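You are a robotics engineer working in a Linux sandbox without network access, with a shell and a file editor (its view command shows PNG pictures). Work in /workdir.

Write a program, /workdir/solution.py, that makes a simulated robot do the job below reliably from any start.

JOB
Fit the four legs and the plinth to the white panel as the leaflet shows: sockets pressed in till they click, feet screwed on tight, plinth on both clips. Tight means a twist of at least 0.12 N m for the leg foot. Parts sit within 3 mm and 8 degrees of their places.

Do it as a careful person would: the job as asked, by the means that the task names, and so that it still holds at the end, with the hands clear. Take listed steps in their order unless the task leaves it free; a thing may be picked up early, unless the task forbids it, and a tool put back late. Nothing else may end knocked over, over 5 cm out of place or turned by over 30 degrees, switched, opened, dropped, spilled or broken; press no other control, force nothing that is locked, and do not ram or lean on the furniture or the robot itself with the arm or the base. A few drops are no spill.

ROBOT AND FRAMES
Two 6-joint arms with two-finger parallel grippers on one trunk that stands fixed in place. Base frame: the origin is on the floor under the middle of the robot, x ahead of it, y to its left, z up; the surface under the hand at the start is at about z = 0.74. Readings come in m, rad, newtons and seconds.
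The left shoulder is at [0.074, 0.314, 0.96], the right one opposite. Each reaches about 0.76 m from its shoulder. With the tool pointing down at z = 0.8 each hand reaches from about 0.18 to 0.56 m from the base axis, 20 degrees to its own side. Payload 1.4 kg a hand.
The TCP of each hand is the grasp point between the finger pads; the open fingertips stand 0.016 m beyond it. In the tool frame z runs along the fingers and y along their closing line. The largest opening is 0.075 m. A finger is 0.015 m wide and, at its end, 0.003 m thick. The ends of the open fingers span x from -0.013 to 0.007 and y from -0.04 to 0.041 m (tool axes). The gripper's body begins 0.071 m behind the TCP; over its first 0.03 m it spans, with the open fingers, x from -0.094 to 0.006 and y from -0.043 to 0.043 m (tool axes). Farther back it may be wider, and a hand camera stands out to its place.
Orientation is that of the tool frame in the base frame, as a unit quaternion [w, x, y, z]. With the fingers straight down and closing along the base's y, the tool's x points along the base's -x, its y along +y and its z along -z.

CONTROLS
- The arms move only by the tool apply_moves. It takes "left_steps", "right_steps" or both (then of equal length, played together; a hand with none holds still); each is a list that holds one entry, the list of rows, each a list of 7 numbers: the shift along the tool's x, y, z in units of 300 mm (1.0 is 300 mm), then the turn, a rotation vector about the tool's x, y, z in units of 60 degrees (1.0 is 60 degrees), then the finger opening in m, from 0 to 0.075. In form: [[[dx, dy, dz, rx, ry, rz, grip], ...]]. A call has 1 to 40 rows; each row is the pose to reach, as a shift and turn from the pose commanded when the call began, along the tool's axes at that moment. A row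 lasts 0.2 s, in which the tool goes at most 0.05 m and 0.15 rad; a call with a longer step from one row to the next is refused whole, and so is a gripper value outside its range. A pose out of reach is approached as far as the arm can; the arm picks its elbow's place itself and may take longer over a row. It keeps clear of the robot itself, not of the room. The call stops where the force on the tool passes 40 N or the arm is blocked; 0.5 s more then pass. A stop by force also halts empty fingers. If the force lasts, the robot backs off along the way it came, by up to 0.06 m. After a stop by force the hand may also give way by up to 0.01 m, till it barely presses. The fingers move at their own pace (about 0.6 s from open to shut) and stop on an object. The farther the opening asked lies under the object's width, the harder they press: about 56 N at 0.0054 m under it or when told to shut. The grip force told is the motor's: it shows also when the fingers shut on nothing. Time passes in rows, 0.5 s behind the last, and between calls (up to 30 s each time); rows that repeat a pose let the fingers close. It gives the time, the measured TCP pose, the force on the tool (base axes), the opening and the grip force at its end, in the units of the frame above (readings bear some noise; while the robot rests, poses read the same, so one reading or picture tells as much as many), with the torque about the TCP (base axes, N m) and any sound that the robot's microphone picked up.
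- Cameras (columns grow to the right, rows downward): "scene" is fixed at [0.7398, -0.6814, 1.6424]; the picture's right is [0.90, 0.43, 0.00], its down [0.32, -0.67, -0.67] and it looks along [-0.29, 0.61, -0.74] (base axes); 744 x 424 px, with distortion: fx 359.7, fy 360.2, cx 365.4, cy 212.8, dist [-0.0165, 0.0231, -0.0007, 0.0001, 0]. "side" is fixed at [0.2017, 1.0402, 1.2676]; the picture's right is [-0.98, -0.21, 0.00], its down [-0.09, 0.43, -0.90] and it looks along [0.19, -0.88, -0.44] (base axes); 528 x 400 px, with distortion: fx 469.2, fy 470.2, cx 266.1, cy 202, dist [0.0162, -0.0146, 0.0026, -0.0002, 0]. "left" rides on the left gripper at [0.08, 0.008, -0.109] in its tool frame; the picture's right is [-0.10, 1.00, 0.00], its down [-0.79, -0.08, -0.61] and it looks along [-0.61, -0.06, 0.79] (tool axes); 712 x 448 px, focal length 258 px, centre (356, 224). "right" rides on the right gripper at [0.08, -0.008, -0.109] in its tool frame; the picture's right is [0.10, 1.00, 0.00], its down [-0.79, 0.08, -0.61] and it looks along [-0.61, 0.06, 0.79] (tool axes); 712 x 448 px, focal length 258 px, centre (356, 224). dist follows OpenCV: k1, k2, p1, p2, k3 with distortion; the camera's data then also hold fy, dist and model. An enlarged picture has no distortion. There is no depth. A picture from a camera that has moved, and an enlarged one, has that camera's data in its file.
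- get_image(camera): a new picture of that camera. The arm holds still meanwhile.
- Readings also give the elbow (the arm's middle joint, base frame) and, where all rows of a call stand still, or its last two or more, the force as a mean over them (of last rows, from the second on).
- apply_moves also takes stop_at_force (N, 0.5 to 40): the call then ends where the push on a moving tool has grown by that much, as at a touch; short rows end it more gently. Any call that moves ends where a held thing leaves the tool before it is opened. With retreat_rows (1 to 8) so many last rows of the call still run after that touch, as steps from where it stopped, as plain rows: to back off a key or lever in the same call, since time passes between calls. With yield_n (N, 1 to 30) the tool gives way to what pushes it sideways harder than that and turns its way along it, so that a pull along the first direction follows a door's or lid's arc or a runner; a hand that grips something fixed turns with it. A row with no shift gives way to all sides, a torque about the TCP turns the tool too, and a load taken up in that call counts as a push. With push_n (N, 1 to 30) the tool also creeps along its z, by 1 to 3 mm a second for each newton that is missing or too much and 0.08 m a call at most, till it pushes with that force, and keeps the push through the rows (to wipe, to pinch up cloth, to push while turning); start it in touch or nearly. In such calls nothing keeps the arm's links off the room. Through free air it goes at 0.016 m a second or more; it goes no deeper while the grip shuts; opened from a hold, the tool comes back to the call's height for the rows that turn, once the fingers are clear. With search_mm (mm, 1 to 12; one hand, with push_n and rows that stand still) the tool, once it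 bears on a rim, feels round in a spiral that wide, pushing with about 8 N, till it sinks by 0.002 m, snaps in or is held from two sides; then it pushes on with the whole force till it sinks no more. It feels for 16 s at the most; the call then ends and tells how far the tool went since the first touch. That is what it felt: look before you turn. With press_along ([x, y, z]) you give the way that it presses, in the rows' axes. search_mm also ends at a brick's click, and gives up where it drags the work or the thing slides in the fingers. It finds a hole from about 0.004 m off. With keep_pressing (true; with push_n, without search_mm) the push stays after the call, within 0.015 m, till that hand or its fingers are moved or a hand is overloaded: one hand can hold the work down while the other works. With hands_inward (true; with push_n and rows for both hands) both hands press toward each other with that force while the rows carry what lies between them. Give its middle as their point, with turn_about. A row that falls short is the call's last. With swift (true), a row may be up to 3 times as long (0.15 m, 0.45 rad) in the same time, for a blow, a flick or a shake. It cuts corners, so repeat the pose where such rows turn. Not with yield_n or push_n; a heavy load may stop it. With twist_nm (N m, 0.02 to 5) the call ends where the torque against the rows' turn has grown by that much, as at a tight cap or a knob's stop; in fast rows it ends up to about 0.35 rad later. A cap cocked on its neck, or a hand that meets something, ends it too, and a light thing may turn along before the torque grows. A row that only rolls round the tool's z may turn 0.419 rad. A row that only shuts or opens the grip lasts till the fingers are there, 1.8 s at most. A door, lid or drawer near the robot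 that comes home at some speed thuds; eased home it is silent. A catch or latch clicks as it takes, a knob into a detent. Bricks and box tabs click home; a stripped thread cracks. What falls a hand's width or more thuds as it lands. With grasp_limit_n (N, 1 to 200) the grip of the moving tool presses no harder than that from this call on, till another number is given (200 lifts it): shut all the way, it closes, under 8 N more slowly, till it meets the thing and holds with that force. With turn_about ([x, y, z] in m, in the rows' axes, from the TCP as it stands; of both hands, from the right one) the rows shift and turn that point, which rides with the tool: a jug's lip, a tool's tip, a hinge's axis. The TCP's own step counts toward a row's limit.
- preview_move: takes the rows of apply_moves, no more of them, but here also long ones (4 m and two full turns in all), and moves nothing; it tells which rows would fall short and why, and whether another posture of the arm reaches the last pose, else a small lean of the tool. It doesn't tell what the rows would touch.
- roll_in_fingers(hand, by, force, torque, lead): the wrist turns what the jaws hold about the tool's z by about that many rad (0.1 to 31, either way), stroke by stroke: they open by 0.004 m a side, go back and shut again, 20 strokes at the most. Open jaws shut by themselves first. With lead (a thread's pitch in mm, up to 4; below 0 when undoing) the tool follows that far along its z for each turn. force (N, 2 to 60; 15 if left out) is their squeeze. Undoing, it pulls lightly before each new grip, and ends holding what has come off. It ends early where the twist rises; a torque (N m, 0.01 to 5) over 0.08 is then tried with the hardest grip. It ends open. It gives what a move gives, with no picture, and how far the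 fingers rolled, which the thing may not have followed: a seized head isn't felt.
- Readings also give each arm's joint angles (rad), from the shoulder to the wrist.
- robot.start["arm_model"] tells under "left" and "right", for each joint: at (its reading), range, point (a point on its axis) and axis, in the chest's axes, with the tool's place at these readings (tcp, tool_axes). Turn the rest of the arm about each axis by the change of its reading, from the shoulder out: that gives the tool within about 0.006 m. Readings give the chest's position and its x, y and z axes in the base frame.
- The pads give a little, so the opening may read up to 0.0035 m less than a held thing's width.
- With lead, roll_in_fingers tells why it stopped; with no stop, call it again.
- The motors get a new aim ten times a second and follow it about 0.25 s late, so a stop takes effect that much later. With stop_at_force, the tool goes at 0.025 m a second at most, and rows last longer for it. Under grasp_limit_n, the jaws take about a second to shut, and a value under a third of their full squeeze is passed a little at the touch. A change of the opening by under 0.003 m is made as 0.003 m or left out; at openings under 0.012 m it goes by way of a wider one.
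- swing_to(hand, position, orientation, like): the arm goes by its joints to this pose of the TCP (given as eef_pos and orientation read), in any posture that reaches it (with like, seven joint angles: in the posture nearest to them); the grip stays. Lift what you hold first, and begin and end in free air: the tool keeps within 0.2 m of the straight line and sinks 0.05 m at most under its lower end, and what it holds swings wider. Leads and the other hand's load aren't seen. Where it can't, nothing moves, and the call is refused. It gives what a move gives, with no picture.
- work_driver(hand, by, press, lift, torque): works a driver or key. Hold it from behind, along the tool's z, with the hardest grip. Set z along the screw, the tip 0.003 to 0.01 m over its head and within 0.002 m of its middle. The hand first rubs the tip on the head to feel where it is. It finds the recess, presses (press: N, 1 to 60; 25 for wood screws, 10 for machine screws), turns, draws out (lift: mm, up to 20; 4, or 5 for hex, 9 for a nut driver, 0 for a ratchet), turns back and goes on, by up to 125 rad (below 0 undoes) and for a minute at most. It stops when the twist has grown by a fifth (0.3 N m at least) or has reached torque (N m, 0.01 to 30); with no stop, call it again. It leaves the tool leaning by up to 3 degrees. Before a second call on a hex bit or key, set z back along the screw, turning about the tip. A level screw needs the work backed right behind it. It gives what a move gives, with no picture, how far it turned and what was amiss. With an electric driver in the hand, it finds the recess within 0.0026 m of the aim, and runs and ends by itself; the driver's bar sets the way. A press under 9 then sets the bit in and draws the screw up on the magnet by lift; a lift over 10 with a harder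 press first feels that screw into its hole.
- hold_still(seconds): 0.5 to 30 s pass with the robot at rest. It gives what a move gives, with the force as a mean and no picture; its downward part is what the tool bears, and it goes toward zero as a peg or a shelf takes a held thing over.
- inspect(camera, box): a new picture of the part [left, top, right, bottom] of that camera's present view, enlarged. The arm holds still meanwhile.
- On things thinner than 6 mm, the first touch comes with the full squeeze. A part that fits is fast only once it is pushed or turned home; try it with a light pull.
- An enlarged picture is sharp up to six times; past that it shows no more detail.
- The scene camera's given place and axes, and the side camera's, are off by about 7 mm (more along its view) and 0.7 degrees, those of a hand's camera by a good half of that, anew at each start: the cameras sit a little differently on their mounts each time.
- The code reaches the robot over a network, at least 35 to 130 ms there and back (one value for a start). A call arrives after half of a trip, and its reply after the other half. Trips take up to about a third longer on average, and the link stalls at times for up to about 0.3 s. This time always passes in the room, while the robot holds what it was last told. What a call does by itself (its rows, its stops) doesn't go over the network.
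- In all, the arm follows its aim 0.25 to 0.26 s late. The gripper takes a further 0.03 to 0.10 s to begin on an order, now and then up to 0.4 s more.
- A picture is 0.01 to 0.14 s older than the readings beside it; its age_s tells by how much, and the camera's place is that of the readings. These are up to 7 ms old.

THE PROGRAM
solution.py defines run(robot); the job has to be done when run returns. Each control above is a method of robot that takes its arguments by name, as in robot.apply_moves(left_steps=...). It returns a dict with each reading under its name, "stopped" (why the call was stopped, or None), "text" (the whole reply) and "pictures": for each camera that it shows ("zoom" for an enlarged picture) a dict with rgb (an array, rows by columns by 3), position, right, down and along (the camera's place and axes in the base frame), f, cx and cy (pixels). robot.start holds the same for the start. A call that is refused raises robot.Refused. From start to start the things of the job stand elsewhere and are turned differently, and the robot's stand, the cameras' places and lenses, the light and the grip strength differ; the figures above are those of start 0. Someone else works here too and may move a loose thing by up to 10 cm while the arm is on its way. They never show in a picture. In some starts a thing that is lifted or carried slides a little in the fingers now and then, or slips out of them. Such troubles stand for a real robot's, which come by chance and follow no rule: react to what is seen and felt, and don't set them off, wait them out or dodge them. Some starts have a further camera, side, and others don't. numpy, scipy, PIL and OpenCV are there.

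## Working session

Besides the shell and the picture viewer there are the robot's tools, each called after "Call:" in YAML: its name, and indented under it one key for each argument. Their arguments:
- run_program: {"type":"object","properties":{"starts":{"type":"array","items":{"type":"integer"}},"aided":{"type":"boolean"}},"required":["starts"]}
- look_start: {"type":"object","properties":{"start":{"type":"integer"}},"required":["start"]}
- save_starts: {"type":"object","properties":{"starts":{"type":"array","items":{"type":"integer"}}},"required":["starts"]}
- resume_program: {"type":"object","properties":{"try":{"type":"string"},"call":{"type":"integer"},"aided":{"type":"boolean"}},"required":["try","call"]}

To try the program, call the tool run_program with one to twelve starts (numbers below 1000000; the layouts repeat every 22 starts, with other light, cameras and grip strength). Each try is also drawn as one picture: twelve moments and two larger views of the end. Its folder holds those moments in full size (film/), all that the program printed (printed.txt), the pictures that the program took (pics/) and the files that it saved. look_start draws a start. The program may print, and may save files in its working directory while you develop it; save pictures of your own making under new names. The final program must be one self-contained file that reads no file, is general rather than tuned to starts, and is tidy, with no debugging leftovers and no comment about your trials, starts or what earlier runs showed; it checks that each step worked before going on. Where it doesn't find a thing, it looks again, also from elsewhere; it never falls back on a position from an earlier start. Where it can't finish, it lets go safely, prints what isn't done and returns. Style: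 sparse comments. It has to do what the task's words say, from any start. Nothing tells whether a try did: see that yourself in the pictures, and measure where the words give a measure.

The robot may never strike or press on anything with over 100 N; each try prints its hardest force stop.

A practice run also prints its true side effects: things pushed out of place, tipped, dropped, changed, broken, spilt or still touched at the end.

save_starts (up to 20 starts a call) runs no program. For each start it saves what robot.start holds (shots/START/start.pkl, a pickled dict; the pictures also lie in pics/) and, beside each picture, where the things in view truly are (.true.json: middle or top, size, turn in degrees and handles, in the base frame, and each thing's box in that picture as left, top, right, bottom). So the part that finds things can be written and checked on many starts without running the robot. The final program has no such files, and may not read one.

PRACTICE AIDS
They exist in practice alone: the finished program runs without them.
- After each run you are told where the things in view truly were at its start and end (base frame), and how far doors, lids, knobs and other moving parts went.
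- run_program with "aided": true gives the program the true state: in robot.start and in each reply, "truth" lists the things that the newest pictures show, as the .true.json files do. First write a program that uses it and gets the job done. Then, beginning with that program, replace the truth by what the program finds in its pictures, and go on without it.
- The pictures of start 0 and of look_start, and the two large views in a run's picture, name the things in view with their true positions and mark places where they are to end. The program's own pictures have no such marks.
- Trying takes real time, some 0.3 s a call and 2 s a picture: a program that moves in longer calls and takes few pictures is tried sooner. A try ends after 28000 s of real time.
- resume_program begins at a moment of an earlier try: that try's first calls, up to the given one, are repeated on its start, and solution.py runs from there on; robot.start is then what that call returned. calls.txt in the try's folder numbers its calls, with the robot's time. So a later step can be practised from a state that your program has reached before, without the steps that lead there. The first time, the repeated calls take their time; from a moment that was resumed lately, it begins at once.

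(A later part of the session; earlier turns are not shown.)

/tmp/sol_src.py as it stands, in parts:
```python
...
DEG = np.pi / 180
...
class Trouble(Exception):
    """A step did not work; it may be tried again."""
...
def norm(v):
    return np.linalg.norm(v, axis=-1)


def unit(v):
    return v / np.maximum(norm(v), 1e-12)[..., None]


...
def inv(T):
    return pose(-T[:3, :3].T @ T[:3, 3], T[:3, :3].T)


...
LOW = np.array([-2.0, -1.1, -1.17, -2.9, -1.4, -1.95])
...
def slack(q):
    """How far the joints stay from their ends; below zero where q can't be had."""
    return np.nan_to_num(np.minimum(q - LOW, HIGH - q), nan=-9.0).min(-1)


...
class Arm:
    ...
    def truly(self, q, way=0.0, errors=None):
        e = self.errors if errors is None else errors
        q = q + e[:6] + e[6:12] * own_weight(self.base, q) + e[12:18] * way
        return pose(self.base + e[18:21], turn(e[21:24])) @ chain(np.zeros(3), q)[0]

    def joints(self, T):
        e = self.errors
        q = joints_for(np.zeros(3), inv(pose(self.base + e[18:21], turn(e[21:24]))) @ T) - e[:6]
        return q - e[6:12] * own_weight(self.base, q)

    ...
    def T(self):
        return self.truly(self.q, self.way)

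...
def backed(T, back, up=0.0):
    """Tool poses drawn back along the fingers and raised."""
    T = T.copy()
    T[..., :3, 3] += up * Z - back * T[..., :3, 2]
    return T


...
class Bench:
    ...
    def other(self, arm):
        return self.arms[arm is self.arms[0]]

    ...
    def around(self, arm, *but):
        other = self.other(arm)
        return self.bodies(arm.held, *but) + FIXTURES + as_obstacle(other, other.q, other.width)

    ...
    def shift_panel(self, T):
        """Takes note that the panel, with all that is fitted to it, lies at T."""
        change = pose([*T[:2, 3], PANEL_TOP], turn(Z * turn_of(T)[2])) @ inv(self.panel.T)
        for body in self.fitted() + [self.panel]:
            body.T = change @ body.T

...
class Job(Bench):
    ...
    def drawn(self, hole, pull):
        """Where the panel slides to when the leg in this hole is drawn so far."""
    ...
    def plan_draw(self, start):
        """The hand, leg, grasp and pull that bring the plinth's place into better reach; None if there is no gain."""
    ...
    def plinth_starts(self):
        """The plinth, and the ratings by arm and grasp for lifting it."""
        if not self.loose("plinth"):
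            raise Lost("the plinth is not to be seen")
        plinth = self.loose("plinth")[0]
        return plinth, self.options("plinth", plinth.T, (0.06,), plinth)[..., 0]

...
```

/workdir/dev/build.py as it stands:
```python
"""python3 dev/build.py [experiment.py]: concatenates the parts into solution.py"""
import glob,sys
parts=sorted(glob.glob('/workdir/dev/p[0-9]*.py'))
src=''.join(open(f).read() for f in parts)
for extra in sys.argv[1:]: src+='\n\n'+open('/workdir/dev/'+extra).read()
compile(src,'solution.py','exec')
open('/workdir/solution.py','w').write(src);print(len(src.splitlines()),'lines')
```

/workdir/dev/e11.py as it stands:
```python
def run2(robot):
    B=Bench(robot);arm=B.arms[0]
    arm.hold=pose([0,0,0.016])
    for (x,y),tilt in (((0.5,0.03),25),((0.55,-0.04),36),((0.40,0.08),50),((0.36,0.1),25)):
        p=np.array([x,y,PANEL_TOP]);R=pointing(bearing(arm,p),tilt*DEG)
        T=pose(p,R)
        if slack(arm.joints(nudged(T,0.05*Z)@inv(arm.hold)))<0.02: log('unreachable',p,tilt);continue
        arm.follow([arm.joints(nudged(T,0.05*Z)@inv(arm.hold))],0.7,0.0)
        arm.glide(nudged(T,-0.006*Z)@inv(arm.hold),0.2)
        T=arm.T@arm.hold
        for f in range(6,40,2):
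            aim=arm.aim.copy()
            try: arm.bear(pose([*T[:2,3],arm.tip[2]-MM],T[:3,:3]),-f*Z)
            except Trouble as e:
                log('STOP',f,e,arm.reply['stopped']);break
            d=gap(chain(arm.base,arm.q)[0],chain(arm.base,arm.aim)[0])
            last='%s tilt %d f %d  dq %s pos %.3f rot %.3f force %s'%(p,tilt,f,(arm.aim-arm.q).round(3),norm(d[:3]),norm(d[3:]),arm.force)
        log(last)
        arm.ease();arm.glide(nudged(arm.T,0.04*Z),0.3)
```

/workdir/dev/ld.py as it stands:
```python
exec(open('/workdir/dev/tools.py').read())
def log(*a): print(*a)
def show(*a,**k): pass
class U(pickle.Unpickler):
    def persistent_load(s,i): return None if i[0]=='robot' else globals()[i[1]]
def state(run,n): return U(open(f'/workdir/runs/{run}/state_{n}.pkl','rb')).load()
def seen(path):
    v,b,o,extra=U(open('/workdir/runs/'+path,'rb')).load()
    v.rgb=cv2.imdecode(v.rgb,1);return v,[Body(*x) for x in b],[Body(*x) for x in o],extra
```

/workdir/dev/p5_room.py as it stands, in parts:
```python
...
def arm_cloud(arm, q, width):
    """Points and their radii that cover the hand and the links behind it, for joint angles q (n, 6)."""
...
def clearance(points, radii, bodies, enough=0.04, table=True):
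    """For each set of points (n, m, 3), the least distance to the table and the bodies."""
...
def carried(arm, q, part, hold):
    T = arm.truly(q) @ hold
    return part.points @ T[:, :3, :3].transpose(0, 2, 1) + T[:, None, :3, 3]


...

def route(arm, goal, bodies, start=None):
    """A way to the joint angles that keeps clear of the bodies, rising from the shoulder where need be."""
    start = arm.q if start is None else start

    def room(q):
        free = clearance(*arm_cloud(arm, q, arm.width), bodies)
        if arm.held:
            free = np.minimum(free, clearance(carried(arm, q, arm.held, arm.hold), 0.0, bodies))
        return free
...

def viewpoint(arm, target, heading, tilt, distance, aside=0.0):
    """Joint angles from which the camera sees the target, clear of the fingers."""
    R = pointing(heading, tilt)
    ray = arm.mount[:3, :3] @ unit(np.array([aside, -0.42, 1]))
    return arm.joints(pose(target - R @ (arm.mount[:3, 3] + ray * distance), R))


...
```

Call:
resume_program:
  try: "046_start3"
  call: 23
  aided: true

```text
start 3: the program ran to its end; ended at 35 s after 0 calls; force stops 0; side effects: none; picture: runs/047_start3/film.png
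truly, at the start (base frame, m): leg tube middle [0.367, 0.498, 0.803], turned 76.0 degrees; leg tube middle [0.538, 0.553, 0.803], turned -91.0 degrees; leg tube middle [0.558, 0.332, 0.803], turned 159.0 degrees; leg tube middle [0.435, 0.505, 0.803], turned -42.0 degrees; plinth clip middle [0.622, 0.422, 0.748], turned 1.0 degrees; plinth clip middle [0.537, 0.405, 0.748], turned -128.0 degrees; plinth board middle [0.495, -0.309, 0.82], turned 175.0 degrees; leg socket middle [0.293, 0.571, 0.76], turned 16.0 degrees; leg socket middle [0.299, 0.324, 0.761], turned 38.0 degrees; leg socket middle [0.444, 0.414, 0.767], turned -90.0 degrees; leg socket middle [0.3, 0.408, 0.761], turned 172.0 degrees; leg foot middle [0.338, -0.126, 0.762], turned -115.0 degrees; leg foot middle [0.547, -0.414, 0.762], turned -106.0 degrees; leg foot middle [0.337, -0.213, 0.762], turned -71.0 degrees; leg foot middle [0.636, -0.115, 0.762], turned -154.0 degrees; end unit floor middle [0.46, 0.1, 0.749], turned -90.0 degrees
truly, at the end (base frame, m): leg tube middle [0.367, 0.498, 0.803], turned 76.0 degrees; leg tube middle [0.538, 0.553, 0.803], turned -91.0 degrees; leg tube middle [0.558, 0.332, 0.803], turned 159.0 degrees; leg tube middle [0.435, 0.505, 0.803], turned -42.0 degrees; plinth clip middle [0.622, 0.422, 0.748], turned 1.0 degrees; plinth clip middle [0.537, 0.405, 0.748], turned -128.0 degrees; plinth board middle [0.495, -0.309, 0.82], turned 175.0 degrees; leg socket middle [0.293, 0.571, 0.76], turned 16.0 degrees; leg socket middle [0.299, 0.324, 0.761], turned 38.0 degrees; leg socket middle [0.444, 0.414, 0.767], turned -90.0 degrees; leg socket middle [0.3, 0.408, 0.761], turned 172.0 degrees; leg foot middle [0.338, -0.126, 0.762], turned -115.0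 degrees; leg foot middle [0.547, -0.414, 0.762], turned -106.0 degrees; leg foot middle [0.337, -0.213, 0.762], turned -71.0 degrees; leg foot middle [0.636, -0.115, 0.762], turned -154.0 degrees; end unit floor middle [0.46, 0.1, 0.749], turned -90.0 degrees
arms[0]
  File "solution.py", line 1260, in __init__
    self.arms = [Arm(robot, "left"), Arm(robot, "right")]
                 ~~~^^^^^^^^^^^^^^^
  File "solution.py", line 538, in __init__
    self.lens = robot.start["pictures"][side]
                ~~~~~~~~~~~~~~~~~~~~~~~^^^^^^
KeyError: 'left'
```

```bash
cd /workdir && grep -v '^  #' runs/047_start3/log.txt | cut -c1-220
```

```text
Traceback (most recent call last):
  File "solution.py", line 2286, in run
    try: run2(Logged(robot))
         ~~~~^^^^^^^^^^^^^^^
  File "solution.py", line 2306, in run2
    B=Bench(robot);arm=B.arms[0]
  File "solution.py", line 1260, in __init__
    self.arms = [Arm(robot, "left"), Arm(robot, "right")]
                 ~~~^^^^^^^^^^^^^^^
  File "solution.py", line 538, in __init__
    self.lens = robot.start["pictures"][side]
                ~~~~~~~~~~~~~~~~~~~~~~~^^^^^^
KeyError: 'left'
```

```bash
cd /workdir/dev && sed -i 's/self.lens = robot.start\["pictures"\]\[side\]/self.lens = robot.get_image(camera=side)["pictures"][side]/' p4_arm.py && python3 build.py h.py e11.py
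```

```text
2323 lines
```

Call:
resume_program:
  try: "046_start3"
  call: 23
  aided: true

```text
start 3: the program ran to its end; ended at 60 s after 20 calls; force stops 0; side effects: none; picture: runs/048_start3/film.png
truly, at the start (base frame, m): leg tube middle [0.367, 0.498, 0.803], turned 76.0 degrees; leg tube middle [0.538, 0.553, 0.803], turned -91.0 degrees; leg tube middle [0.558, 0.332, 0.803], turned 159.0 degrees; leg tube middle [0.435, 0.505, 0.803], turned -42.0 degrees; plinth clip middle [0.622, 0.422, 0.748], turned 1.0 degrees; plinth clip middle [0.537, 0.405, 0.748], turned -128.0 degrees; plinth board middle [0.495, -0.309, 0.82], turned 175.0 degrees; leg socket middle [0.293, 0.571, 0.76], turned 16.0 degrees; leg socket middle [0.299, 0.324, 0.761], turned 38.0 degrees; leg socket middle [0.444, 0.414, 0.767], turned -90.0 degrees; leg socket middle [0.3, 0.408, 0.761], turned 172.0 degrees; leg foot middle [0.338, -0.126, 0.762], turned -115.0 degrees; leg foot middle [0.547, -0.414, 0.762], turned -106.0 degrees; leg foot middle [0.337, -0.213, 0.762], turned -71.0 degrees; leg foot middle [0.636, -0.115, 0.762], turned -154.0 degrees; end unit floor middle [0.46, 0.1, 0.749], turned -90.0 degrees
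truly, at the end (base frame, m): leg tube middle [0.367, 0.498, 0.803], turned 76.0 degrees; leg tube middle [0.538, 0.553, 0.803], turned -91.0 degrees; leg tube middle [0.558, 0.332, 0.803], turned 159.0 degrees; leg tube middle [0.435, 0.505, 0.803], turned -42.0 degrees; plinth clip middle [0.622, 0.422, 0.748], turned 1.0 degrees; plinth clip middle [0.537, 0.405, 0.748], turned -128.0 degrees; plinth board middle [0.495, -0.309, 0.82], turned 175.0 degrees; leg socket middle [0.293, 0.571, 0.76], turned 16.0 degrees; leg socket middle [0.299, 0.324, 0.761], turned 38.0 degrees; leg socket middle [0.444, 0.414, 0.767], turned -90.0 degrees; leg socket middle [0.3, 0.408, 0.761], turned 172.0 degrees; leg foot middle [0.338, -0.126, 0.762], turned -115.0 degrees; leg foot middle [0.547, -0.414, 0.762], turned -106.0 degrees; leg foot middle [0.337, -0.213, 0.762], turned -71.0 degrees; leg foot middle [0.636, -0.115, 0.762], turned -154.0 degrees; end unit floor middle [0.46, 0.1, 0.749], turned -90.0 degrees
  arm.follow([arm.joints(nudged(T,0.05*Z)@inv(arm.hold))],0.7,0.0)
    ~~~~~~~~~~^^^^^^^^^^^^^^^^^^^^^^^^^^^^^^^^^^^^^^^^^^^^^^^^^^^^^^
  File "solution.py", line 701, in follow
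    raise Trouble(f"the {self.side} arm was stopped: {stopped}")
<run_path>.Trouble: the left arm was stopped: fell short
```

```bash
cd /workdir && grep -v '^  #' runs/048_start3/log.txt | cut -c1-220
```

```text
STOP 26 the arm can't press there stopped in row 3 (left hand): the arm was blocked (hand on something outside); the commanded pose is now the measured one
[0.5   0.03  0.758] tilt 25 f 24  dq [ 0.001  0.165  0.088  0.135  0.001 -0.   ] pos 0.140 rot 0.388 force [ 0.4 -0.9 26. ]
Traceback (most recent call last):
  File "solution.py", line 2286, in run
    try: run2(Logged(robot))
         ~~~~^^^^^^^^^^^^^^^
  File "solution.py", line 2312, in run2
    arm.follow([arm.joints(nudged(T,0.05*Z)@inv(arm.hold))],0.7,0.0)
    ~~~~~~~~~~^^^^^^^^^^^^^^^^^^^^^^^^^^^^^^^^^^^^^^^^^^^^^^^^^^^^^^
  File "solution.py", line 701, in follow
    raise Trouble(f"the {self.side} arm was stopped: {stopped}")
<run_path>.Trouble: the left arm was stopped: fell short
```

```bash
cd /workdir/dev && python3 - <<'E'
import re
p='p5_room.py';s=open(p).read()
a=s.index('def route(');b=s.index('def viewpoint(')
new='''def climb(arm, q, room):
    """Small steps from the joint angles q toward height and room."""
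    path, steps = [q], unit(np.random.default_rng(0).normal(size=(70, 6))) * [0.025, 0.025, 0.04, 0.06, 0.06, 0.08]
    while len(path) < 22:
        near = path[-1] + steps[slack(path[-1] + steps) > min(slack(path[-1]), 0.02) - 1e-6]
        free = room(near)
        worth = arm.truly(near)[:, 2, 3] + 0.025 * np.log(np.clip(free, 0, 0.03) + 0.003) + 10 * np.minimum(free, 0)
        path.append(near[worth.argmax()])
    return path[::3]


def route(arm, goal, bodies):
    """A way to the joint angles that keeps clear of the bodies, rising from the shoulder where need be."""

    def room(q):
        free = clearance(*arm_cloud(arm, q, arm.width), bodies)
        if arm.held:
            free = np.minimum(free, clearance(carried(arm, q, arm.held, arm.hold), 0.0, bodies))
        return free

    def raised(q, by):
        return np.maximum(q - by * np.array([0, 1, -0.25 * (by > 0.5), 0, 0, 0]), np.minimum(LOW, q))

    def paths():
        yield from arches([arm.q], [goal])
        if best[0] < -0.008:
            out, into = climb(arm, arm.q, room), climb(arm, goal, room)[::-1]
            for ends in ((out, [goal]), ([arm.q], into), (out, into)):
                yield from arches(*ends)

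    def arches(out, into):
        for up, down in sorted(itertools.product((0, 0.12, 0.25, 0.45, 0.7), repeat=2), key=sum):
            yield [*out, raised(out[-1], up), raised(into[0], down), *into]

    ends = np.array([arm.q, goal])
    tight, spots = room(ends), arm.truly(ends)[:, :3, 3]
    best = -np.inf, None
    for path in paths():
        q = np.vstack([np.linspace(a, b, int(abs(b - a).max() / 0.05) + 2) for a, b in zip(path, path[1:])])
        away = norm(arm.truly(q)[:, None, :3, 3] - spots)
        wanted = np.minimum(0.03, (np.minimum(tight, 0.03) - 0.003 + 0.15 * away).min(1))
        spare = (room(q) - wanted).min()
        if spare > best[0]:
            best = spare, path[1:]
        if spare >= 0:
            break
    log("route %.4f" % best[0], len(best[1])) if best[0] < -0.005 or len(best[1]) > 3 else 0
    if best[0] < -0.015:
        raise Trouble(f"the {arm.side} arm finds no free way")
    return best[1]


'''
open(p,'w').write(s[:a]+new+s[b:])
E
grep -n "route(" p*.py; cat > t_route.py <<'E'
exec(open('ld.py').read())
B=state('045_start5',1264)[0]
plan=B.plan_draw(B.plinth_starts()[1]);arm,hole,tool,pull=plan
B.other(arm).q=np.array([B.other(arm).sign*0.75,-0.45,0.25,-0.45,0,0])
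T0=B.legs[hole]['tube'].T@tool
goal=B.drawn(hole,pull)@inv(B.panel.T)@T0
B.shift_panel(B.drawn(hole,np.array([-0.0538,0.0404,0])))
print('tilt',np.arccos(-goal[2,2])/DEG,goal[:3,2],goal[:3,3])
arm.width=0.052
for back in (0,0.025,0.05):
    arm.q=arm.joints(backed(goal,back));print(back,arm.q,slack(arm.q),[(b.kind,round(clearance(*arm_cloud(arm,arm.q[None],arm.width),[b],0.04,False)[0],4)) for b in B.around(arm) if clearance(*arm_cloud(arm,arm.q[None],arm.width),[b],0.04,False)[0]<0.02])
    t=time.time()
    try: route(arm,np.array([0.75,-0.45,0.25,-0.45,0,0]),B.around(arm))
    except Trouble as e: print(e)
    print(time.time()-t)
E
python3 t_route.py
```

```text
p5_room.py:65:def route(arm, goal, bodies):
p8_job.py:59:        arm.follow(route(arm, q, self.around(arm)), 0.7 if arm.held else 1.0, grip)
draw -inf -> 2.12 ('left', (-95, -100), array([-0.06,  0.04,  0.  ]), array([-0.0385,  0.018 ,  0.    ,  0.    ,  0.    , -0.211 ]))
tilt 70.0 [ 0.2872 -0.8947 -0.342 ] [ 0.3122 -0.0517  0.824 ]
0 [-0.8063  0.5372  0.949  -2.6516 -0.4306 -0.1247] 0.24835342945868089 [('panel', np.float64(0.0152)), ('tube', np.float64(0.0031)), ('foot', np.float64(0.0152))]
route 0.0003 10
0.4170191287994385
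0.025 [-0.7691  0.4607  1.0382 -2.6572 -0.4651 -0.1403] 0.24277074309047464 [('tube', np.float64(0.0082)), ('robot', np.float64(0.0117))]
route -0.0042 10
0.8121840953826904
0.05 [-0.7259  0.3776  1.1223 -2.6491 -0.505  -0.1591] 0.23772415169490357 [('robot', np.float64(0.0156))]
route -0.0100 10
0.8029406070709229
```

```bash
cd /workdir/dev && sed -n 1,112p p2_shapes.py; cat p6_find.py
```

```text
# ---------------------------------------------------------------- shapes

BLACK, GREY, IVORY = np.array([80.0, 79, 84]), np.array([118.0, 118, 124]), np.array([235.0, 226, 196])
WHITE, BLUE, GREEN = np.array([240.0, 238, 232]), np.array([65.0, 95, 170]), np.array([175.0, 195, 165])
WOOD, HOLE = np.array([165.0, 140, 102]), np.array([85.0, 65, 45])


class Round:
    """A cylinder or sleeve on the z axis; sizes in mm."""

    def __init__(self, low, high, outer, colour, inner=0.0, at=(0, 0), shade=0.55):
        self.low, self.high, self.outer, self.inner = (v * MM for v in (low, high, outer, inner))
        self.colour, self.side, self.at = colour, colour * shade, np.r_[at, 0] * MM

    def hit(self, o, d):
        """Distance along each ray from o, the surface's normal, and how much light gets there."""
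        o = o - self.at
        a, b = (d[:, :2] ** 2).sum(1) + 1e-12, d[:, :2] @ o[:2]

        def span(r):
            root = b * b - a * (o[:2] @ o[:2] - r * r)
            root = np.sqrt(np.where(root > 0, root, np.nan))
            return (-b - root) / a, (-b + root) / a

        t0, t1 = (self.low - o[2]) / (d[:, 2] + 1e-12), (self.high - o[2]) / (d[:, 2] + 1e-12)
        near, far = span(self.outer)
        cap = np.minimum(t0, t1)
        t, out = np.maximum(near, cap), np.minimum(far, np.maximum(t0, t1))
        wall, bore = near > cap, np.zeros(len(d), bool)
        if self.inner:
            near, far = span(self.inner)
            bore = (near < t) & (far > t)
            t = np.where(bore, far, t)
        t = np.where((t < out) & (t > 0), t, np.inf)
        radial = unit((o + np.minimum(t, 9)[:, None] * d) * [1, 1, 0]) * np.where(bore, -1, 1)[:, None]
        return t, np.where((wall | bore)[:, None], radial, -np.sign(d[:, 2:]) * Z), np.where(bore, 0.7, 1.0)

    def edges(self, eye, step):
        points, tangents = [], []
        heights = (self.high, self.low) if self.high - self.low > MM else (self.high,)
        for r in filter(None, (self.outer, self.inner)):
            c = ring(int(np.clip(2 * np.pi * r / step, 14, 90)))
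            points += [c * r + Z * z for z in heights]
            tangents += [np.cross(Z, c)] * len(heights)
        eye = (eye - self.at) * [1, 1, 0]
        if norm(eye) > self.outer and self.high - self.low > 2 * step:
            z = np.arange(self.low + step, self.high - step / 2, step)[:, None]
            for sign in (1, -1):
                points.append(turn(Z * sign * np.arccos(self.outer / norm(eye))) @ unit(eye) * self.outer + z * Z)
                tangents.append(Z + 0 * z)
        return np.vstack(points) + self.at, np.vstack(tangents)

    def distance(self, p):
        r = np.hypot(p[..., 0] - self.at[0], p[..., 1] - self.at[1]) - self.outer
        h = np.maximum(self.low - p[..., 2], p[..., 2] - self.high)
        return np.hypot(np.maximum(r, 0), np.maximum(h, 0)) + np.minimum(np.maximum(r, h), 0)

    @functools.cache
    def skin(self, step):
        heights = np.linspace(self.low, self.high, int((self.high - self.low) / step) + 2)
        return np.vstack([ring(14) * self.outer + Z * z for z in heights]) + self.at


class Block:
    """The convex hull of some corners; sizes in mm."""

    def __init__(self, corners, colour, side=None):
        self.corners = np.array(corners, float) * MM
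        self.colour, self.side = colour, colour * 0.6 if side is None else side
        self.planes = np.unique(ConvexHull(self.corners).equations.round(7) + 0.0, axis=0)
        on = abs(self.corners @ self.planes[:, :3].T + self.planes[:, 3]) < 1e-6
        self.lines = [(self.corners[i], self.corners[j]) for i, j in itertools.combinations(range(len(on)), 2)
                      if (on[i] & on[j]).sum() > 1]
        self.known = {}

    def hit(self, o, d):
        rate = d @ self.planes[:, :3].T + 1e-12
        t = -(self.planes[:, :3] @ o + self.planes[:, 3]) / rate
        entry = np.where(rate < 0, t, -np.inf)
        near, far = entry.max(1), np.where(rate > 0, t, np.inf).min(1)
        return np.where((near < far) & (near > 0), near, np.inf), self.planes[entry.argmax(1), :3], np.ones(len(d))

    def edges(self, eye, step):
        if step not in self.known:
            points, tangents = [np.zeros((0, 3))], [np.zeros((0, 3))]
            for a, b in self.lines:
                n = min(int(norm(b - a) / step + 0.5), 50)
                points.append(a + (np.arange(n)[:, None] + 1) / (n + 1) * (b - a))
                tangents.append(np.tile(unit(b - a), (n, 1)))
            self.known[step] = np.vstack(points), np.vstack(tangents)
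        return self.known[step]

    def distance(self, p):
        return (p @ self.planes[:, :3].T + self.planes[:, 3]).max(-1)

    def skin(self, step):
        return np.vstack([self.corners, self.edges(None, step)[0]])


def box(x, y, z, colour=BLACK, side=None):
    return Block(list(itertools.product(x, y, z)), colour, side)


class Body:
    """A rigid thing: its kind, its solids and its pose."""

    def __init__(self, kind, T, solids=None):
        self.kind, self.T, self.solids = kind, T, solids or SHAPES[kind]
        self.fitted, self.found = False, 1.0
        self.points = np.vstack([s.skin(10 * MM) for s in self.solids])
        self.centre = (self.points.min(0) + self.points.max(0)) / 2


# ---------------------------------------------------------------- finding things

PANEL_TOP = TABLE + 0.018


def square_grid(x, y):
    return np.stack(np.meshgrid(x, y, [0.0], indexing="ij"), -1)[:, :, 0]


def table_grid(pitch):
    return square_grid(np.arange(0.13, 0.82, pitch), np.arange(-0.78, 0.78, pitch))


def best_match(grid, layers, shapes, half, yaws):
    """Scores and yaws of the best match at each grid point; shapes(x, y) gives one kernel for each layer."""
    pitch = grid[1, 0, 0] - grid[0, 0, 0]
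    u = square_grid(*[np.arange(-int(half / pitch), int(half / pitch) + 1) * pitch] * 2)
    scores = np.array([sum(cv2.filter2D(layer.astype(np.float32), -1, kernel * 1.0, borderType=cv2.BORDER_CONSTANT)
                           for layer, kernel in zip(layers, shapes(*np.moveaxis(u @ turn(Z * yaw), -1, 0)[:2])))
                       for yaw in yaws])
    return scores.max(0), np.asarray(yaws)[scores.argmax(0)]


def peaks(score, least, apart, most):
    tops = np.argwhere((score == ndimage.maximum_filter(score, 2 * apart + 1)) & (score > least))
    return sorted(map(tuple, tops), key=lambda at: -score[at])[:most]


def share(mask):
    return mask / mask.sum()


def spot_panel(view):
    """The panel's rough pose: a white rectangle with a blue stripe."""
    grid = table_grid(0.005) + Z * PANEL_TOP
    rgb, ok = view.from_above(view.rgb, grid).astype(float), view.from_above(view.uncovered(), grid) > 0
    white = (rgb.min(2) > 0.72 * np.percentile(rgb.min(2)[ok], 98)) & ok
    blue = (rgb[..., 2] > 1.25 * rgb[..., 0] + 5) & ok

    def shapes(x, y):
        out = np.maximum(abs(x) - 0.135, abs(y) - 0.15)
        return np.where(out < 0, 1, -1 * (out < 0.04)), 20 * ((abs(x - 0.128) < 0.006) & (abs(y) < 0.15))

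    layers = np.where(white, 1.0, -0.5) * ok, cv2.GaussianBlur(blue * 1.0, (0, 0), 3)
    score, yaw = best_match(grid, layers, shapes, 0.24, np.arange(-30, 31, 3) * DEG)
    at = np.unravel_index(score.argmax(), score.shape)
    return pose(grid[at], turn(Z * yaw[at]))


def sight_panel(arm, view, guess, rough):
    """Adds the panel, as this view shows it, to the arm's sightings."""
    seen = Body("panel", guess)
    reaches = ((30, 25, 18, 12) if rough else ()) + (12, 8, 5, 3, 2, 1.5)
    found, count, information = refine(seen, [view], [25, 25, 25, 5, 5, 5], reaches=reaches, step=7 * MM)
    if found < 0.55 or count < 45:
        return False
    lever = np.eye(6)
    lever[:3, 3:] = np.cross(seen.T[:3, 3] - view.eye, np.eye(3))
    spread = np.linalg.inv(information + np.eye(6)) + lever @ np.diag(np.repeat([4e-4, 8e-4], 3) ** 2) @ lever.T
    arm.sightings.append((view.q, view.way, inv(view.T) @ seen.T, np.linalg.cholesky(np.linalg.inv(spread)).T))
    return True


BARE, DARK, LEAFY = 1, 2, 3


def tones(view):
    """The picture against the bare table's colour: lightness, greyness, and a class for each pixel."""
    grid = square_grid(np.arange(0.27, 0.7, 0.01), np.arange(-0.6, 0.6, 0.01)) + Z * TABLE
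    table = np.log(view.from_above(view.rgb * view.uncovered()[..., None], grid).reshape(-1, 3) + 8.0)
    wood = table[(table[:, 0] - table[:, 2] > 0.27) & (table[:, 0] - table[:, 1] < 0.33)]
    wood = np.median(wood, 0) if len(wood) > 20 else np.log(WOOD * 0.8)
    r, g, b = np.moveaxis(np.log(view.rgb + np.float32(8)) - np.float32(wood), -1, 0)
    kind = np.where((g < -1.0) | (b - r > 0.28) & (g < 0.05), DARK, BARE)
    kind[(g - r > 0.12) & (2 * g - r - b > 0.02) & (g > -1.2)] = LEAFY
    return np.clip(np.stack([128 + 100 * g, 128 + 100 * (b - r), kind * view.uncovered()], -1), 0, 255).astype(np.uint8)


class Survey:
    """What a set of views shows on the table."""

    def __init__(self, views):
        self.views, self.tones = views, [tones(view) for view in views]

    def hide(self, bodies):
        for view, image in zip(self.views, self.tones):
            image[..., 2] *= view.uncovered(bodies)

    def gather(self, grid):
        return np.moveaxis([view.from_above(image, grid) for view, image in zip(self.views, self.tones)], -1, 0)

    def filled(self, grid, kind):
        """In what share of the views the points are of this class."""
        classes = self.gather(grid)[2]
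        return (classes == kind).sum(0) / np.maximum((classes > 0).sum(0), 2.3)

    def surface(self, grid):
        """Mean lightness and greyness at the points, from the views in which no part hides them."""
        light, grey, classes = self.gather(grid)
        bare = classes == BARE
        return [((layer - np.float32(128)) * bare).sum(0) / (bare.sum(0) + 0.3) / 100 for layer in (light, grey)]

    def classes_at(self, points):
        found = []
        for view, image in zip(self.views, self.tones):
            pixels, depth = view.project(points)
            ok = view.inside(pixels) & (depth > 0.03)
            u, v = np.where(ok[:, None], pixels + 0.5, 0).astype(int).T
            found.append(image[v, u, 2] * ok)
        return np.array(found)

    def best_for(self, body):
        """The numbers of the views that show the body best."""
        shown = (self.classes_at(apply(body.T, body.points[::max(1, len(body.points) // 24)])) > 0).mean(1)
        worth = shown ** 3 / norm(body.middle - [view.eye for view in self.views])
        return [i for i in np.argsort(-worth)[:4] if worth[i] > 0.3]

    def fitted(self, body, others, doubt, reaches=(8, 5, 3, 1.5)):
        """Fits the body to the views that show it best; gives the share of its edges that were found."""
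        views = [self.views[i] for i in self.best_for(body)]
        near = [other for other in others if norm(other.middle - body.middle) < 0.2 + other.radius]
        found, count, _ = refine(body, views, doubt, near, reaches, 1.0, 4 * MM)
        return found if count > 30 and len(views) > 1 else 0.0

    def blocks(self):
        grid = table_grid(0.004)
        light, grey = self.surface(grid + Z * (TABLE + 0.02))

        def shapes(x, y):
            out = np.maximum(abs(x), abs(y)) - 0.075
            return [share(out < 0) - share((out > 0) & (out < 0.016))]

        warm = np.clip(0.5 * light - grey, 0, 0.25) * (grey < 0.1)
        score, yaw = best_match(grid, [warm], shapes, 0.13, np.arange(-45, 45, 3) * DEG)
        tops = sorted(peaks(score, 0.08, 35, 2), key=lambda at: at[1])
        return [Body(kind, pose(grid[at] + Z * TABLE, turn(Z * yaw[at])))
                for kind, at in zip(("high block", "block"), tops)]

    def plinth(self, others):
        grid = table_grid(0.004)

        def shapes(x, y):
            out = np.maximum(abs(x) - 0.008, abs(y) - 0.15)
            return [share(out < 0) - 0.5 * share((out > 0.004) & (out < 0.025))]

        top = self.filled(grid + Z * (TABLE + 0.143), LEAFY) ** 2
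        score, yaw = best_match(grid, [top], shapes, 0.18, np.arange(0, 180, 3) * DEG)
        for at in peaks(score, 0.2, 30, 2):
            sides = []
            for flip in (0, np.pi):
                T = pose(grid[at] + Z * (TABLE + 0.008), turn(Z * (yaw[at] + flip))) @ pose(-8 * MM * X)
                body = Body("plinth", T)
                found = self.fitted(body, others, [15, 15, 6, 2, 2, 5], (15, 12, 8, 5, 3, 1.5))
                rails = apply(body.T, [(-7 * MM, y * MM, SLOT_HEIGHT * MM) for y in (-110, -90, 90, 110)])
                facing = [(view.eye - body.middle) @ body.T[:3, 0] < -0.1 for view in self.views]
                classes = self.classes_at(rails)[facing]
                sides.append(((classes == DARK).sum() / ((classes > 0).sum() + 4), found, body))
            _, found, body = max(sides, key=lambda side: side[0])
            if found > 0.3:
                return body
        return None

    def clips(self, others):
        grid, candidates = table_grid(0.002), []

        def shapes(x, y):
            r, tab = np.hypot(x, y), (x > 0.02) & (x < 0.035) & (abs(y) < np.where(x > 0.031, 0.009, 0.003))
            return [share((abs(r - 0.0195) < 0.002) | tab) - 0.5 * share((abs(r - 0.0265) < 0.002) & ~tab)
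                    - 0.5 * share(abs(r - 0.013) < 0.002)]

        for level in (TABLE, PANEL_TOP + 0.002):
            light, grey = self.surface(grid + Z * (level + CLIP_TOP * MM))
            pale = np.clip(light, -0.3, 0.6) + np.minimum(grey, 0.6 - grey)
            score, yaw = best_match(grid, [pale], shapes, 0.04, np.arange(0, 360, 12) * DEG)
            candidates += [(score[at], pose(grid[at] + Z * level, turn(Z * yaw[at])))
                           for at in peaks(score, 0.08, 12, 6)]
        fits = []
        for _, T in sorted(candidates, key=lambda c: -c[0])[:8]:
            body = Body("clip", T)
            fits.append((self.fitted(body, others, [5, 5, 3, 3, 3, 12], (4, 3, 2, 1.5)), body))
        return fits

    def dark_guesses(self):
        """Resting poses that fill the space which is dark in all views, likeliest first."""
        pitch = 0.006
        grid, guesses = table_grid(pitch), []
        hull = [self.filled(grid + Z * (TABLE + z), DARK) ** 3 for z in np.arange(0.003, 0.165, pitch)]
        hull = np.pad(np.float32(hull), ((0, 4), (16, 16), (16, 16)))
        for kind in ("socket", "tube", "foot"):
            poses = resting_poses(kind)
            scores = np.zeros((len(poses), *grid.shape[:2]), np.float32)
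            for T, score in zip(poses, scores):
                for points, sign in zip(inside_and_outside(kind), (1, -1)):
                    cells = np.round(apply(T, points) / pitch - [-16, -16, 0.5]).astype(int)
                    cells = cells[cells[:, 2] >= 0]
                    score += sign / len(cells) * sum(hull[k, i:i + len(score), j:j + score.shape[1]]
                                                     for i, j, k in cells)
            for i, j in peaks(scores.max(0), 0.22, 5, 14):
                near = np.s_[max(i - 2, 0):i + 3, max(j - 2, 0):j + 3]
                for T, score in zip(poses, scores):
                    weight = np.exp(40 * score[near])[..., None]
                    at = (grid[near] * weight).sum((0, 1)) / weight.sum() + Z * TABLE
                    if score[near].max() > 0.6 * scores[:, i, j].max():
                        guesses.append((score[near].max() + 0.2 * (lean(T) < 0.1), kind, nudged(T, at)))
        return [guess[1:] for guess in sorted(guesses, key=lambda guess: -guess[0])]

    def dark_parts(self, others):
        fits = []
        for kind, T in self.dark_guesses():
            body = Body(kind, T)
            tried = [found for found, old in fits if norm(old.middle - body.middle) < 0.025]
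            taken = any(found > 0.68 and old.distance(body.middle) < 0.015 for found, old in fits)
            if not taken and len(tried) < 50 and len(fits) < 400:
                fits.append((self.fitted(body, others, [8, 8, 4, 12, 12, 12]), body))
        return fits

    def overlap(self, body, ground):
        """The dark and the bare area that the body covers in a mean view, in square metres."""
        sunk = any(under.distance(apply(body.T, 8 * MM * Z)) < 0 for under in ground)
        body = Body(body.kind, body.T, body.solids[sunk:])
        areas, seen = np.zeros(4), 0.01
        for i in self.best_for(body):
            view = self.views[i]
            inner = cv2.erode(view.covered([body]), np.ones((3, 3), np.uint8))
            counts, depth = np.bincount(self.tones[i][..., 2][inner > 0], minlength=4), view.project(body.middle)[1]
            areas += counts * (depth / view.f) ** 2 * depth / norm(body.middle - view.eye)
            seen += counts[1:].sum() / max(counts.sum(), 1)
        return areas[DARK] / seen, areas[BARE] / seen

    def parts(self, ground, fixed):
        """The loose parts on the table or the ground bodies, apart from the fixed ones."""
        self.hide(fixed)
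        parts, ranked = [], []
        for found, body in self.dark_parts(ground + fixed):
            if found > 0.4:
                dark, bare = self.overlap(body, ground)
                ranked.append((max(dark - bare, 0) * found ** 2, body, dark > 2.3 * bare))
        ranked += [(found * 1e-7, body, found > 0.5) for found, body in self.clips(ground + fixed)]
        for _, body, likely in sorted(ranked, key=lambda entry: -entry[0]):
            points = apply(body.T, inside_and_outside(body.kind)[0])
            if likely and all((other.distance(points) < 0).mean() < 0.1 for other in fixed + parts):
                body.found = self.fitted(body, ground + fixed + parts, [4, 4, 4, 6, 6, 6], (3, 1.5))
                if body.found > 0.4:
                    parts.append(body)
        return parts


RESTING_LEANS = {"socket": (0, 27, 103, 180), "tube": (0, 90), "foot": (0, 61, 90, 180), "clip": (0,)}


def resting(kind, tilt, heading):
    """The pose of a part that rests on the plane z = 0, with its middle over the origin."""
    body = Body(kind, pose(R=turn(Z * heading) @ turn(Y * tilt)))
    return nudged(body.T, -np.r_[body.middle[:2], apply(body.T, body.points)[:, 2].min()])


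@functools.cache
def resting_poses(kind):
    poses = []
    for tilt in RESTING_LEANS[kind]:
        levels = (0, 0.007, 0.018) if tilt == 0 else (0, 0.018) if tilt > 20 else (0,)
        for level, heading in itertools.product(levels, range(0, 360, 30 if tilt % 180 else 360)):
            poses.append(nudged(resting(kind, tilt * DEG, heading * DEG), Z * level))
    return poses


@functools.cache
def inside_and_outside(kind):
    body = Body(kind, pose())
    points = np.random.default_rng(0).uniform(body.points.min(0) - 0.014, body.points.max(0) + 0.014, (3000, 3))
    distance = body.distance(points)
    return points[distance < -MM][:60], points[(distance > 0.006) & (distance < 0.014)][:80]
```

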